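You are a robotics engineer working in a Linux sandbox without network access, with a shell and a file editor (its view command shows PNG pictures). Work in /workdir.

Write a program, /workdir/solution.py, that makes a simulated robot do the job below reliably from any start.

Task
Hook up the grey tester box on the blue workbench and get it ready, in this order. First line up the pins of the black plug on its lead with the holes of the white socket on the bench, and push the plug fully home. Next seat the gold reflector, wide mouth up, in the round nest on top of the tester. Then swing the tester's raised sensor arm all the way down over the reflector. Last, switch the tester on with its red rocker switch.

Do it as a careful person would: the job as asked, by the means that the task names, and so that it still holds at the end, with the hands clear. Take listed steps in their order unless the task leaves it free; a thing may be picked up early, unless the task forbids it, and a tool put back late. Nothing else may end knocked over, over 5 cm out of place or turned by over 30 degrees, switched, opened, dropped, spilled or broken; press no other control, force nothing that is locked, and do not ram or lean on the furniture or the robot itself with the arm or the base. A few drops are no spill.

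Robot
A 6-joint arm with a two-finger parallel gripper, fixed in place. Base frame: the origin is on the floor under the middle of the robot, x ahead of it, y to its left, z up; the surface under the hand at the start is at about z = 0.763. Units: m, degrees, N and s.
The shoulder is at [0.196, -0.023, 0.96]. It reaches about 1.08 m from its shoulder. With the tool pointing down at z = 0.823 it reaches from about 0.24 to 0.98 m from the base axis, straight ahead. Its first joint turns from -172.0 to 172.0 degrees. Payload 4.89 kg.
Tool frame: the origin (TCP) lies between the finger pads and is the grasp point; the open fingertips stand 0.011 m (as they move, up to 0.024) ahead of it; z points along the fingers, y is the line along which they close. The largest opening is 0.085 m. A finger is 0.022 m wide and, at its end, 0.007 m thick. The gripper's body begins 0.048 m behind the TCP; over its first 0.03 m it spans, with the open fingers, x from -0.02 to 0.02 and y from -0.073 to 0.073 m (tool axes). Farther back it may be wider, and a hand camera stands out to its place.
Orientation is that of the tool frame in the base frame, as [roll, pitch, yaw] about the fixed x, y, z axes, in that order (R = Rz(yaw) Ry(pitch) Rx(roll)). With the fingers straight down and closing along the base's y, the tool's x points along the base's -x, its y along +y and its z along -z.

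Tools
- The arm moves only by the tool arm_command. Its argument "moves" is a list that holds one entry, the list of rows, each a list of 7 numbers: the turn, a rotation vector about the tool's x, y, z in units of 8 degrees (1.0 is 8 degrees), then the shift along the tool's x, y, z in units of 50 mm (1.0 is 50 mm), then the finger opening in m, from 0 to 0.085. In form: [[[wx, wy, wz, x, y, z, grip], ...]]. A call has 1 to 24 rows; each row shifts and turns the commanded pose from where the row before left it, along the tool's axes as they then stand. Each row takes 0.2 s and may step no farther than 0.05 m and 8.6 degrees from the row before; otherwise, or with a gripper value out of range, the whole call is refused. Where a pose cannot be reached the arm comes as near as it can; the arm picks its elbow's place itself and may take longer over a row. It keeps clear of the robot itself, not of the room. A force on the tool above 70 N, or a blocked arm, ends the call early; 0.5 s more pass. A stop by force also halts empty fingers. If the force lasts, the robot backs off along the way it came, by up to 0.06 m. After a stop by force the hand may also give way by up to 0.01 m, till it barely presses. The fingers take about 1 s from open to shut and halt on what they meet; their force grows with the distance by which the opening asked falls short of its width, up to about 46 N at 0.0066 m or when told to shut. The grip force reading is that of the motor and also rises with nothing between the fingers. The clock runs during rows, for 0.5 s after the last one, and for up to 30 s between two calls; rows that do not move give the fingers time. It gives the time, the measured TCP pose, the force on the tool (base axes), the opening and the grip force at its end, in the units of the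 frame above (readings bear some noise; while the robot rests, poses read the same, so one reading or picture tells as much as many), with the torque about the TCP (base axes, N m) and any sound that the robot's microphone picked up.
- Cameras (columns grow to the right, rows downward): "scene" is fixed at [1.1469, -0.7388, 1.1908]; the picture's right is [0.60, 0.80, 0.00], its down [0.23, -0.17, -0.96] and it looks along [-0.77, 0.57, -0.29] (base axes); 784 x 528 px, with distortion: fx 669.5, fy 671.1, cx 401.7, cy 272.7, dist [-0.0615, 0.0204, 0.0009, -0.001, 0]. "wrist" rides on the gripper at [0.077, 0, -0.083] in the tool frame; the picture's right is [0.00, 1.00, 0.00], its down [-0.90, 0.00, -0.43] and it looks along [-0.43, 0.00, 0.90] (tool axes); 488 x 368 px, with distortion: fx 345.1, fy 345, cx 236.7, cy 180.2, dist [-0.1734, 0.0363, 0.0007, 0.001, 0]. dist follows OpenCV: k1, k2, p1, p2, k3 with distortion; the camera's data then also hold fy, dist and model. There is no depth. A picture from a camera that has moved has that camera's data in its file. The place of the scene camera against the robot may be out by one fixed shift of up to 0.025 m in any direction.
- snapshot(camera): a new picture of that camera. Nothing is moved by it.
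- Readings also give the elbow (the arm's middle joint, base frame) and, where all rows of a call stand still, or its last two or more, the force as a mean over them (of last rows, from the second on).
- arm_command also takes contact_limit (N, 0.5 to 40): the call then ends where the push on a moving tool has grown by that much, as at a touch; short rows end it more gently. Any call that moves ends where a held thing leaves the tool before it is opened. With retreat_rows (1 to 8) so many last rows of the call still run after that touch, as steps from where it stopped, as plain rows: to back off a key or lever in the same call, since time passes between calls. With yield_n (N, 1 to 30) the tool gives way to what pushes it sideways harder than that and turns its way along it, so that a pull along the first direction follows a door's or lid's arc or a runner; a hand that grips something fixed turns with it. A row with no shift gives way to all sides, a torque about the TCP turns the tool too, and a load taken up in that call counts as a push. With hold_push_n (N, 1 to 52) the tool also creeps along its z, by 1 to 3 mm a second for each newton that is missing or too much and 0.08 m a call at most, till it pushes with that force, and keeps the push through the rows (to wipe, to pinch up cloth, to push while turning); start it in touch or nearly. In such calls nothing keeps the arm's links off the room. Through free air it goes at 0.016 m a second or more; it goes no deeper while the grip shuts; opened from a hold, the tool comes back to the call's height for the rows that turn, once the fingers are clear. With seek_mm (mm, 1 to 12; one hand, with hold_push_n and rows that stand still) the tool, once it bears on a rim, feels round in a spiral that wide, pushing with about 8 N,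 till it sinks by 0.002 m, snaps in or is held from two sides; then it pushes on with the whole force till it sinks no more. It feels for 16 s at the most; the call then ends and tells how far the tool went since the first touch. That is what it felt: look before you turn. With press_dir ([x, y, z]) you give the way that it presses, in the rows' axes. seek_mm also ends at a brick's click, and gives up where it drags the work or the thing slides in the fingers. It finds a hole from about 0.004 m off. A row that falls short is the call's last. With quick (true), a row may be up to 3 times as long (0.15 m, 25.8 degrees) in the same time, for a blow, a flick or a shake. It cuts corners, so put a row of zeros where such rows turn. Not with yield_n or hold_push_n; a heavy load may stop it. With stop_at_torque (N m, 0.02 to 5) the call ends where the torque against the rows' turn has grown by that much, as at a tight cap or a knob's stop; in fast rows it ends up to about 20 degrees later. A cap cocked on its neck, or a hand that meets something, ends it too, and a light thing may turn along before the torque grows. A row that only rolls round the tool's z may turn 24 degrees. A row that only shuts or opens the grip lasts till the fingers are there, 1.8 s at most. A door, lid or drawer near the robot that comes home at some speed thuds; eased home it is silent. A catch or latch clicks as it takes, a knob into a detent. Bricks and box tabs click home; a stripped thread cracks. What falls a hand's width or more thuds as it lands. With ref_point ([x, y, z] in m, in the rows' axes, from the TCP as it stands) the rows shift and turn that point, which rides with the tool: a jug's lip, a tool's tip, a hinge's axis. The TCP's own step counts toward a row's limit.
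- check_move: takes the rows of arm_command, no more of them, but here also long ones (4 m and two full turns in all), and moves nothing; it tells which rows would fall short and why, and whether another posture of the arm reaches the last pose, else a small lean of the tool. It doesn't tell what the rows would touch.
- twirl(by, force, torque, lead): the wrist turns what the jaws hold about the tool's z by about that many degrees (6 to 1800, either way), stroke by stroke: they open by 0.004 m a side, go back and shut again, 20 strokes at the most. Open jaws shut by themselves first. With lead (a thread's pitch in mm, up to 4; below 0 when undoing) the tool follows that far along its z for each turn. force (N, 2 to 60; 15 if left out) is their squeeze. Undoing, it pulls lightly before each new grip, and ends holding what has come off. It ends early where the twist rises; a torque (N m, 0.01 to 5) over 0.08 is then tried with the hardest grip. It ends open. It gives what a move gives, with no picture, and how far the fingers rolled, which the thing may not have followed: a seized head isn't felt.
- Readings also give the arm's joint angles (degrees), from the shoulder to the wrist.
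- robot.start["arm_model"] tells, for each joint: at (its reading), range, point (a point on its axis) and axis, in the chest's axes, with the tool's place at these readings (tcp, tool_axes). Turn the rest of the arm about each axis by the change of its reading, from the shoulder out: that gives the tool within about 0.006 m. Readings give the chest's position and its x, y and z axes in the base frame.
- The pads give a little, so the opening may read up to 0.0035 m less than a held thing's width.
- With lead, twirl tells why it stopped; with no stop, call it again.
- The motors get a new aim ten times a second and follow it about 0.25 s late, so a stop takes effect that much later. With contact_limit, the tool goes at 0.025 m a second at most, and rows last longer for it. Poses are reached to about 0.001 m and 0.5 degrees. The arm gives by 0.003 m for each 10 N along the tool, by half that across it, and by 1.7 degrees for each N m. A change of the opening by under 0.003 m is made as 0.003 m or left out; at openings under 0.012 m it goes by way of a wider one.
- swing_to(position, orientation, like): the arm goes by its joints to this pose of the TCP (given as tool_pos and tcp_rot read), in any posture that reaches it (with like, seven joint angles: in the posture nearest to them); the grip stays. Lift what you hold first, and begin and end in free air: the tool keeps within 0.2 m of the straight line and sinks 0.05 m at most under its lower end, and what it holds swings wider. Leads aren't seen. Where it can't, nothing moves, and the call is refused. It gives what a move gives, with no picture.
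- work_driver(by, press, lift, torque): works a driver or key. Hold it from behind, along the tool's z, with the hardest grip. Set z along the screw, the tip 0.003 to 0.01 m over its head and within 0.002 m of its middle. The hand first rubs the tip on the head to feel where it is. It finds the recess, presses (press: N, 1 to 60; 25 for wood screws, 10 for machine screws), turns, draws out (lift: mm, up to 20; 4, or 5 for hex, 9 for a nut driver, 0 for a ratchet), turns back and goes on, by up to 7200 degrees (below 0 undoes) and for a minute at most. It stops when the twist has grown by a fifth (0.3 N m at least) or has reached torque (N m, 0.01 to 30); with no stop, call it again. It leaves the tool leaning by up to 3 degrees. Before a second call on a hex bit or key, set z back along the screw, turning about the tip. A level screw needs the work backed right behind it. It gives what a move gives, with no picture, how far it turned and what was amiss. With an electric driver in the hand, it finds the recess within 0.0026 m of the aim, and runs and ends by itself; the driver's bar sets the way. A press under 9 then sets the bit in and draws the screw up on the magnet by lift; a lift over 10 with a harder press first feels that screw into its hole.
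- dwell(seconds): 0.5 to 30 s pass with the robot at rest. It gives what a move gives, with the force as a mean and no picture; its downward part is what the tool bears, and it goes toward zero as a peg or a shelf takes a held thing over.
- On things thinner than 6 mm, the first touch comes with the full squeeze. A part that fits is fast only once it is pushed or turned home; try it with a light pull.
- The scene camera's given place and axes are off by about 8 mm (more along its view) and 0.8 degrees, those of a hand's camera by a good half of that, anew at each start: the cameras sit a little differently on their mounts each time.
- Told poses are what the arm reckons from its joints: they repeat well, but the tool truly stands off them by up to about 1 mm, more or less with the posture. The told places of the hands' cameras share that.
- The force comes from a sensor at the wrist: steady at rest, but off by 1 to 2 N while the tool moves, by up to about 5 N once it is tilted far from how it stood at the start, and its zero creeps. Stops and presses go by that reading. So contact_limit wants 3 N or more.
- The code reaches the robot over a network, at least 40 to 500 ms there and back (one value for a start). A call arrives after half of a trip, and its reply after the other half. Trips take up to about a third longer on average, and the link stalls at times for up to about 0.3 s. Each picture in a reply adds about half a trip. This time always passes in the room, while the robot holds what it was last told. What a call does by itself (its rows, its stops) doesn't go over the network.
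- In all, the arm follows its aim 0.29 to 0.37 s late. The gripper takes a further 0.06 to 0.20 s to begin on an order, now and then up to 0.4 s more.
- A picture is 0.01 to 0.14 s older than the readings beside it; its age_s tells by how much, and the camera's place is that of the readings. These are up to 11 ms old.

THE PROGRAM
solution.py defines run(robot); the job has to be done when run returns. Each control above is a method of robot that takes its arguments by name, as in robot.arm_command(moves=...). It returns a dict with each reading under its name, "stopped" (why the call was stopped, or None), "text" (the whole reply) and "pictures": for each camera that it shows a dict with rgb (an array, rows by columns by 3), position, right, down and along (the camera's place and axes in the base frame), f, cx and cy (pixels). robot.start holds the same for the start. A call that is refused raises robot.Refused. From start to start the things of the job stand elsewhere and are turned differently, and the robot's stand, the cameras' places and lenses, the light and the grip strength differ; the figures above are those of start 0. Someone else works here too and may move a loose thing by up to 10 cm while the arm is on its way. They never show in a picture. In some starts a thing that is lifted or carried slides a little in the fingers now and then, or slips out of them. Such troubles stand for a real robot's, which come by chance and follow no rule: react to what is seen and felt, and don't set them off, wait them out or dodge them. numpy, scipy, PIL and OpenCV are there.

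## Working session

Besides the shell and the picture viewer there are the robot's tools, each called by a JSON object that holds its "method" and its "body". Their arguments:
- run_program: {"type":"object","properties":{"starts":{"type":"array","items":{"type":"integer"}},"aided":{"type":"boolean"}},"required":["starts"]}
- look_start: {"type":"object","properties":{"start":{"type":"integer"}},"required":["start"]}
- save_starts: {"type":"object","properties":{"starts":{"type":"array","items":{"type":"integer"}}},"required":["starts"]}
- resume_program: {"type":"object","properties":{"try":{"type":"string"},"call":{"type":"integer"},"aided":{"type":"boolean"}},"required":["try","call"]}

Start 0 reads:
clock: 0.0
tool_pos: [0.1099, -0.4991, 1.1305]
tcp_rot: [179.9, 0.0, 180.0]
wrist_force: [0.0, 0.0, 0.0]
ft_torque: [0.0, 0.0, 0.0]
grip_width: 0.0851
grip_force: 0.1
joint angles: [-99.8, -1.1, 0.0, 92.9, 91.7, 90.0, -99.8]
elbow: [0.0679, 0.007, 1.385]
chest position: [0.0001, -0.0, 0.96]
chest axes: [[1.0, 0.0005, 0.0], [-0.0005, 1.0, 0.0], [0.0, 0.0, 1.0]]
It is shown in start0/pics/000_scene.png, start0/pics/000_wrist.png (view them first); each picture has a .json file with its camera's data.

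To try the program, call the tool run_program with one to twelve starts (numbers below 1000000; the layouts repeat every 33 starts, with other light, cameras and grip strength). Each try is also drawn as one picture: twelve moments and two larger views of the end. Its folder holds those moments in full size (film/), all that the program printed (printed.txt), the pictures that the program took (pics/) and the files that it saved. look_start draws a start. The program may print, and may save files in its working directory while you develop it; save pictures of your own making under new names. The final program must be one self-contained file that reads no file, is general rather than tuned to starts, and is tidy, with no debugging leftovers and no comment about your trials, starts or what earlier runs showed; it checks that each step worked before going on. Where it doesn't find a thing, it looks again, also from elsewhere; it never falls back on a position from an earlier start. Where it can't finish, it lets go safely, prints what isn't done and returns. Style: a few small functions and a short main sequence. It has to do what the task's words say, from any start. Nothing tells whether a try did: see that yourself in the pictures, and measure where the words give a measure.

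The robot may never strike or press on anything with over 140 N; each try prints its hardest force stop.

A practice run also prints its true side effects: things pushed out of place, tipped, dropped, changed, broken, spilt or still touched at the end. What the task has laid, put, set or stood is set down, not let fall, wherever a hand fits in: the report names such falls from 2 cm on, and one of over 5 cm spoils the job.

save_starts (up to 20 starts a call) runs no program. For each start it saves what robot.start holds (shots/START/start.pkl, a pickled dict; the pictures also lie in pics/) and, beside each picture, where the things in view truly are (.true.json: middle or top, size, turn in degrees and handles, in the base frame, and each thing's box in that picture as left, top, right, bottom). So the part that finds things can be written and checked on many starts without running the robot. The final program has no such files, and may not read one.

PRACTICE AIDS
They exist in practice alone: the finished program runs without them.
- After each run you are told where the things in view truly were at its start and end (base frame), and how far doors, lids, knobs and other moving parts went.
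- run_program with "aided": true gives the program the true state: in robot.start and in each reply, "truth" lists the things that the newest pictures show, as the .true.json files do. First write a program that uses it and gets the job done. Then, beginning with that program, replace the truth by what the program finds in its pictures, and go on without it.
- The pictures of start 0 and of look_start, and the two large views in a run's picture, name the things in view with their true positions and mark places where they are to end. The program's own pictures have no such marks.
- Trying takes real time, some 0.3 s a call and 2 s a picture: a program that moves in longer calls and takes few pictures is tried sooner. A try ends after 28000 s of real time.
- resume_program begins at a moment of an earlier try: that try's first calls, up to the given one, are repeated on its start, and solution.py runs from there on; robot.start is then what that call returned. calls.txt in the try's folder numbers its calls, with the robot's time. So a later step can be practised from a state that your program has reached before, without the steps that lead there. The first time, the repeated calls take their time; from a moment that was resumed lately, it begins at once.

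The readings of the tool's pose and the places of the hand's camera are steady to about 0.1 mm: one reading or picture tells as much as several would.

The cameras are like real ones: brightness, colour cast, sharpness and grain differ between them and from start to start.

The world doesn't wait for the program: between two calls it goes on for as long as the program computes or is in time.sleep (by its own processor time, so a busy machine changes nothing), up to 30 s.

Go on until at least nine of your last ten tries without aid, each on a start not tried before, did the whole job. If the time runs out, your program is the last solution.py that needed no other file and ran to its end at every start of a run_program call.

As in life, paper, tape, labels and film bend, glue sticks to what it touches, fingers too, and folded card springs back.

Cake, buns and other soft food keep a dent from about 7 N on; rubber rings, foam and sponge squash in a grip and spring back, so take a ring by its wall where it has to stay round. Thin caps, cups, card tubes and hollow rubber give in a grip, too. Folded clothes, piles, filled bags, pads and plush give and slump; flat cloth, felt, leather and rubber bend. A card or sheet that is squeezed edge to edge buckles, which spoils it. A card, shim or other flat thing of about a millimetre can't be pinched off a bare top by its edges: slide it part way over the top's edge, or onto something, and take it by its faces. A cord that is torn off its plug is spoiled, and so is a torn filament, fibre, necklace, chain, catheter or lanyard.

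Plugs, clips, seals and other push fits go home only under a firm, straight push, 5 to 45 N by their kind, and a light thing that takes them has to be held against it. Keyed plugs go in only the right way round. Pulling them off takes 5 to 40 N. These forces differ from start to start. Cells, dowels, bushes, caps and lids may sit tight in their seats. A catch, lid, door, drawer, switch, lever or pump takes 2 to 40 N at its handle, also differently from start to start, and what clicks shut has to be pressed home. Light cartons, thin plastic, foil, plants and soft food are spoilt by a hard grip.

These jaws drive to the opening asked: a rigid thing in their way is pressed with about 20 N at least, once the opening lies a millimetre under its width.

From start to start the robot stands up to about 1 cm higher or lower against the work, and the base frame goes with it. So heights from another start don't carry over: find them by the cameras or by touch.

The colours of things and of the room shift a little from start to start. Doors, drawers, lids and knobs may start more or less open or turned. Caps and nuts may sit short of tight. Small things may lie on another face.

```bash
cd /workdir; ls -laR . | head -50; cat start0/pics/*.json; nproc; free -g; python3 -c "import numpy, scipy, cv2, PIL; print(numpy.__version__, scipy.__version__, cv2.__version__, PIL.__version__)"; pip list 2>/dev/null
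```

```text
.:
total 16
drwxr-xr-x  4 agent agent 4096 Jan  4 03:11 .
drwxr-xr-x 22 root  root  4096 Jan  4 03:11 ..
drwxr-xr-x  2 agent agent 4096 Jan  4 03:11 pics
drwxr-xr-x  3 agent agent 4096 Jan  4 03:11 start0

./pics:
total 8
drwxr-xr-x 2 agent agent 4096 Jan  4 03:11 .
drwxr-xr-x 4 agent agent 4096 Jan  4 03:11 ..

./start0:
total 12
drwxr-xr-x 3 agent agent 4096 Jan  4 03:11 .
drwxr-xr-x 4 agent agent 4096 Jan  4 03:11 ..
drwxr-xr-x 2 agent agent 4096 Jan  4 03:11 pics

./start0/pics:
total 800
drwxr-xr-x 2 agent agent   4096 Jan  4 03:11 .
drwxr-xr-x 3 agent agent   4096 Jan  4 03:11 ..
-rw-r--r-- 1 agent agent    276 Jan  1  1970 000_scene.json
-rw-r--r-- 1 agent agent 492077 Jan  1  1970 000_scene.png
-rw-r--r-- 1 agent agent    272 Jan  1  1970 000_wrist.json
-rw-r--r-- 1 agent agent 306448 Jan  1  1970 000_wrist.png
{"position": [1.1469, -0.7388, 1.1908], "right": [0.5998, 0.8001, 0.0], "down": [0.2314, -0.1735, -0.9573], "along": [-0.7659, 0.5742, -0.2893], "f": 669.5, "cx": 401.7, "cy": 272.7, "fy": 671.1, "dist": [-0.0615, 0.0204, 0.0009, -0.001, 0], "model": "radial", "age_s": 0.093}{"position": [0.0329, -0.498, 1.2131], "right": [-0.0007, 1.0, 0.0002], "down": [0.9025, 0.0005, 0.4306], "along": [0.4306, 0.0005, -0.9025], "f": 345.1, "cx": 236.7, "cy": 180.2, "fy": 345.0, "dist": [-0.1734, 0.0363, 0.0007, 0.001, 0], "model": "radial", "age_s": 0.044}2
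               total        used        free      shared  buff/cache   available
Mem:               3           0           3           0           0           3
Swap:              0           0           0
2.3.5 1.16.1 4.12.0 12.3.0
```

View /workdir/start0/pics/000_scene.png

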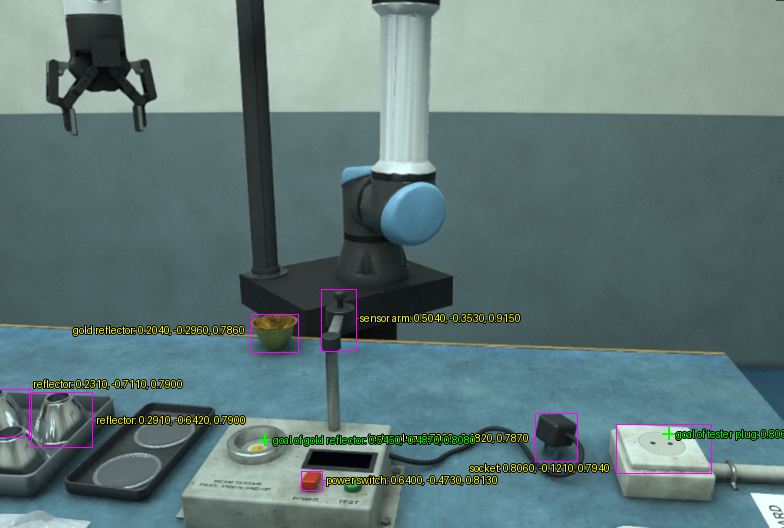

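View /workdir/start0/pics/000_wrist.png

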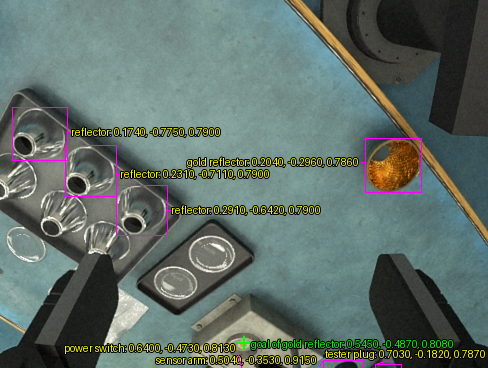

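{"method": "save_starts", "body": {"starts": [0,1,2,3,4,5,6,7,8,9,10,11,12,13,14,15,16,17,18,19]}}

```text
shots/0: start.pkl, pics/000_scene.true.json, pics/000_wrist.true.json
shots/1: start.pkl, pics/000_scene.true.json, pics/000_wrist.true.json
shots/2: start.pkl, pics/000_scene.true.json, pics/000_wrist.true.json
shots/3: start.pkl, pics/000_scene.true.json, pics/000_wrist.true.json
shots/4: start.pkl, pics/000_scene.true.json, pics/000_wrist.true.json
shots/5: start.pkl, pics/000_scene.true.json, pics/000_wrist.true.json
shots/6: start.pkl, pics/000_scene.true.json, pics/000_wrist.true.json
shots/7: start.pkl, pics/000_scene.true.json, pics/000_wrist.true.json
shots/8: start.pkl, pics/000_scene.true.json, pics/000_wrist.true.json
shots/9: start.pkl, pics/000_scene.true.json, pics/000_wrist.true.json
shots/10: start.pkl, pics/000_scene.true.json, pics/000_wrist.true.json
shots/11: start.pkl, pics/000_scene.true.json, pics/000_wrist.true.json
shots/12: start.pkl, pics/000_scene.true.json, pics/000_wrist.true.json
shots/13: start.pkl, pics/000_scene.true.json, pics/000_wrist.true.json
shots/14: start.pkl, pics/000_scene.true.json, pics/000_wrist.true.json
shots/15: start.pkl, pics/000_scene.true.json, pics/000_wrist.true.json
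shots/16: start.pkl, pics/000_scene.true.json, pics/000_wrist.true.json
shots/17: start.pkl, pics/000_scene.true.json, pics/000_wrist.true.json
shots/18: start.pkl, pics/000_scene.true.json, pics/000_wrist.true.json
shots/19: start.pkl, pics/000_scene.true.json, pics/000_wrist.true.json
```

{"method": "look_start", "body": {"start": 1}}

```text
clock: 0.0
tool_pos: [0.0912, -0.5416, 1.1755]
tcp_rot: [179.9, 0.1, -179.9]
wrist_force: [0.0, 0.0, 0.0]
ft_torque: [0.0, 0.0, 0.0]
grip_width: 0.0853
grip_force: 0.0
joint angles: [-101.0, 4.8, 0.0, 80.2, 84.9, 89.9, -101.1]
elbow: [0.0601, -0.0358, 1.383]
chest position: [-0.0002, -0.0001, 0.96]
chest axes: [[1.0, -0.0004, 0.0], [0.0004, 1.0, 0.0], [0.0, 0.0, 1.0]]
pictures: runs/002_start1/pics/000_scene.png, runs/002_start1/pics/000_wrist.png
```

```bash
cd /workdir; ls shots/0 shots/0/pics; cat shots/0/pics/*.true.json; python3 -c "
import pickle
d=pickle.load(open('shots/0/start.pkl','rb'))
for k,v in d.items():
    if k=='pictures':
        for c,p in v.items():
            print(c,{a:(b if a!='rgb' else b.shape) for a,b in p.items()})
    else: print(k,repr(v))
"
```

```text
shots/0:
pics
start.pkl

shots/0/pics:
000_scene.json
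000_scene.png
000_scene.true.json
000_wrist.json
000_wrist.png
000_wrist.true.json
{"time_s": 0.0, "things": [{"name": "tester plug", "centre": [0.703, -0.182, 0.787], "size": [0.034, 0.036, 0.049], "yaw": 171.0, "tilt": 13, "foot_top_z": [0.759, 0.814], "box": [535, 413, 577, 461]}, {"name": "socket", "centre": [0.806, -0.121, 0.794], "size": [0.084, 0.084, 0.022], "yaw": 47.0, "tilt": 0, "foot_top_z": [0.783, 0.805], "box": [616, 424, 711, 473]}, {"name": "gold reflector", "centre": [0.204, -0.296, 0.786], "size": [0.075, 0.073, 0.047], "yaw": -47.0, "tilt": 0, "foot_top_z": [0.763, 0.81], "box": [251, 314, 298, 352]}, {"name": "tester nest", "top": [0.545, -0.487, 0.808], "size": [0.037, 0.037], "yaw": 47.0}, {"name": "sensor arm", "centre": [0.504, -0.353, 0.915], "handles": [[0.487, -0.34, 0.941]], "moves": "turns", "axis": [0.0, 0.0, -1.0], "pivot": [0.559, -0.397, 0.908], "now": 120.0, "shut_open": [0.0, 120.0], "box": [321, 289, 356, 351]}, {"name": "power switch", "centre": [0.64, -0.473, 0.813], "moves": "turns", "axis": [0.68, 0.73, 0.0], "pivot": [0.64, -0.473, 0.81], "now": -12.0, "shut_open": [-12.0, 12.0], "box": [301, 471, 322, 490]}, {"name": "reflector", "centre": [0.291, -0.642, 0.79], "size": [0.075, 0.073, 0.047], "yaw": -141.0, "tilt": 180, "foot_top_z": [0.767, 0.814], "box": [31, 392, 92, 447]}, {"name": "reflector", "centre": [0.231, -0.711, 0.79], "size": [0.075, 0.073, 0.047], "yaw": -117.0, "tilt": 180, "foot_top_z": [0.767, 0.814], "box": [-7, 389, 29, 437]}, {"name": "reflector", "centre": [0.174, -0.775, 0.79], "size": [0.075, 0.073, 0.047], "yaw": 110.0, "tilt": 180, "foot_top_z": [0.767, 0.814]}]}{"time_s": 0.0, "things": [{"name": "tester plug", "centre": [0.703, -0.182, 0.787], "size": [0.034, 0.036, 0.049], "yaw": 171.0, "tilt": 13, "foot_top_z":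 [0.759, 0.814], "box": [375, 364, 401, 385]}, {"name": "socket", "centre": [0.806, -0.121, 0.794], "size": [0.084, 0.084, 0.022], "yaw": 47.0, "tilt": 0, "foot_top_z": [0.783, 0.805]}, {"name": "gold reflector", "centre": [0.204, -0.296, 0.786], "size": [0.075, 0.073, 0.047], "yaw": -47.0, "tilt": 0, "foot_top_z": [0.763, 0.81], "box": [365, 138, 421, 192]}, {"name": "tester nest", "top": [0.545, -0.487, 0.808], "size": [0.037, 0.037], "yaw": 47.0}, {"name": "sensor arm", "centre": [0.504, -0.353, 0.915], "handles": [[0.487, -0.34, 0.941]], "moves": "turns", "axis": [0.0, 0.0, -1.0], "pivot": [0.559, -0.397, 0.908], "now": 120.0, "shut_open": [0.0, 120.0], "box": [323, 360, 363, 388]}, {"name": "power switch", "centre": [0.64, -0.473, 0.813], "moves": "turns", "axis": [0.68, 0.73, 0.0], "pivot": [0.64, -0.473, 0.81], "now": -12.0, "shut_open": [-12.0, 12.0], "box": [242, 372, 258, 385]}, {"name": "reflector", "centre": [0.291, -0.642, 0.79], "size": [0.075, 0.073, 0.047], "yaw": -141.0, "tilt": 180, "foot_top_z": [0.767, 0.814], "box": [116, 185, 167, 235]}, {"name": "reflector", "centre": [0.231, -0.711, 0.79], "size": [0.075, 0.073, 0.047], "yaw": -117.0, "tilt": 180, "foot_top_z": [0.767, 0.814], "box": [65, 145, 116, 196]}, {"name": "reflector", "centre": [0.174, -0.775, 0.79], "size": [0.075, 0.073, 0.047], "yaw": 110.0, "tilt": 180, "foot_top_z": [0.767, 0.814], "box": [12, 107, 67, 160]}]}stopped None
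text 'clock: 0.0\ntool_pos: [0.1099, -0.4991, 1.1305]\ntcp_rot: [179.9, 0.0, 180.0]\nwrist_force: [0.0, 0.0, 0.0]\nft_torque: [0.0, 0.0, 0.0]\ngrip_width: 0.0851\ngrip_force: 0.1\njoint angles: [-99.8, -1.1, 0.0, 92.9, 91.7, 90.0, -99.8]\nelbow: [0.0679, 0.007, 1.385]\nchest position: [0.0001, -0.0, 0.96]\nchest axes: [[1.0, 0.0005, 0.0], [-0.0005, 1.0, 0.0], [0.0, 0.0, 1.0]]'
clock 0.0
tool_pos [0.1099, -0.4991, 1.1305]
tcp_rot [179.9, 0.0, 180.0]
wrist_force [0.0, 0.0, 0.0]
ft_torque [0.0, 0.0, 0.0]
grip_width 0.0851
grip_force 0.1
joint angles [-99.8, -1.1, 0.0, 92.9, 91.7, 90.0, -99.8]
elbow [0.0679, 0.007, 1.385]
chest position [0.0001, -0.0, 0.96]
chest axes [[1.0, 0.0005, 0.0], [-0.0005, 1.0, 0.0], [0.0, 0.0, 1.0]]
scene {'position': array([ 1.1469, -0.7388,  1.1908]), 'right': array([0.5998, 0.8001, 0.    ]), 'down': array([ 0.2314, -0.1735, -0.9573]), 'along': array([-0.7659,  0.5742, -0.2893]), 'f': 669.5, 'cx': 401.7, 'cy': 272.7, 'fy': 671.1, 'dist': array([-0.0615,  0.0204,  0.0009, -0.001 ,  0.    ]), 'model': 'radial', 'age_s': 0.093, 'rgb': (528, 784, 3)}
wrist {'position': array([ 0.0329, -0.498 ,  1.2131]), 'right': array([-7.e-04,  1.e+00,  2.e-04]), 'down': array([9.025e-01, 5.000e-04, 4.306e-01]), 'along': array([ 4.306e-01,  5.000e-04, -9.025e-01]), 'f': 345.1, 'cx': 236.7, 'cy': 180.2, 'fy': 345.0, 'dist': array([-0.1734,  0.0363,  0.0007,  0.001 ,  0.    ]), 'model': 'radial', 'age_s': 0.044, 'rgb': (368, 488, 3)}
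arm_model {'at': [-99.8, -1.09, 0.0, 92.89, 91.7, 90.0, -99.8], 'range': [[-170.0, 170.0], [-95.0, 112.0], [0.0, 0.0], [2.0, 164.0], [-66.0, 273.0], [-170.0, 170.0], [-175.0, 175.0]], 'point': [[0.06, 0.0, 0.0], [0.196, -0.0235, 0.0], [0.196, -0.0235, 0.0], [0.0683, 0.0068, 0.4249], [0.0016, -0.3793, 0.4126], [0.1267, -0.4009, 0.4126], [0.1097, -0.4993, 0.3124]], 'axis': [[0.0, 0.0, 1.0], [0.9854, -0.1702, 0.0], [0.0, 0.0, 0.0], [0.9854, -0.1702, 0.0], [-0.9854, 0.1702, 0.0], [0.1702, 0.9854, 0.0017], [0.0002, 0.0017, -1.0]], 'slides': [False, False, False, False, False, False, False], 'tcp': [0.1098, -0.4991, 0.1704], 'tool_axes': [[-1.0, -0.0001, -0.0002], [-0.0001, 1.0, 0.0017], [0.0002, 0.0017, -1.0]]}
```

```bash
cd /workdir; mkdir -p dev; cat > dev/mont.py <<'E'
import pickle,numpy as np,cv2,sys
def mont(ims,cols):
    h=max(i.shape[0] for i in ims);w=max(i.shape[1] for i in ims)
    rows=(len(ims)+cols-1)//cols
    M=np.zeros((rows*h,cols*w,3),np.uint8)
    for k,i in enumerate(ims):
        M[k//cols*h:k//cols*h+i.shape[0],k%cols*w:k%cols*w+i.shape[1]]=i
    return M
if __name__=='__main__':
  for g in range(0,20,6):
    ims=[]
    for s in range(g,min(g+6,20)):
        d=pickle.load(open(f'shots/{s}/start.pkl','rb'))
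        im=d['pictures']['scene']['rgb'][:,:,::-1].copy()
        cv2.putText(im,str(s),(10,30),0,1,(0,0,255),2)
        ims.append(im)
    cv2.imwrite(f'dev/scene{g}.png',mont(ims,2))
  ims=[]
  for s in range(20):
        d=pickle.load(open(f'shots/{s}/start.pkl','rb'))
        im=d['pictures']['wrist']['rgb'][:,:,::-1].copy()
        cv2.putText(im,str(s),(10,30),0,1,(0,0,255),2)
        ims.append(im)
  cv2.imwrite(f'dev/wrist.png',mont(ims,4))
E
python3 dev/mont.py
```

```text
(no output)
```

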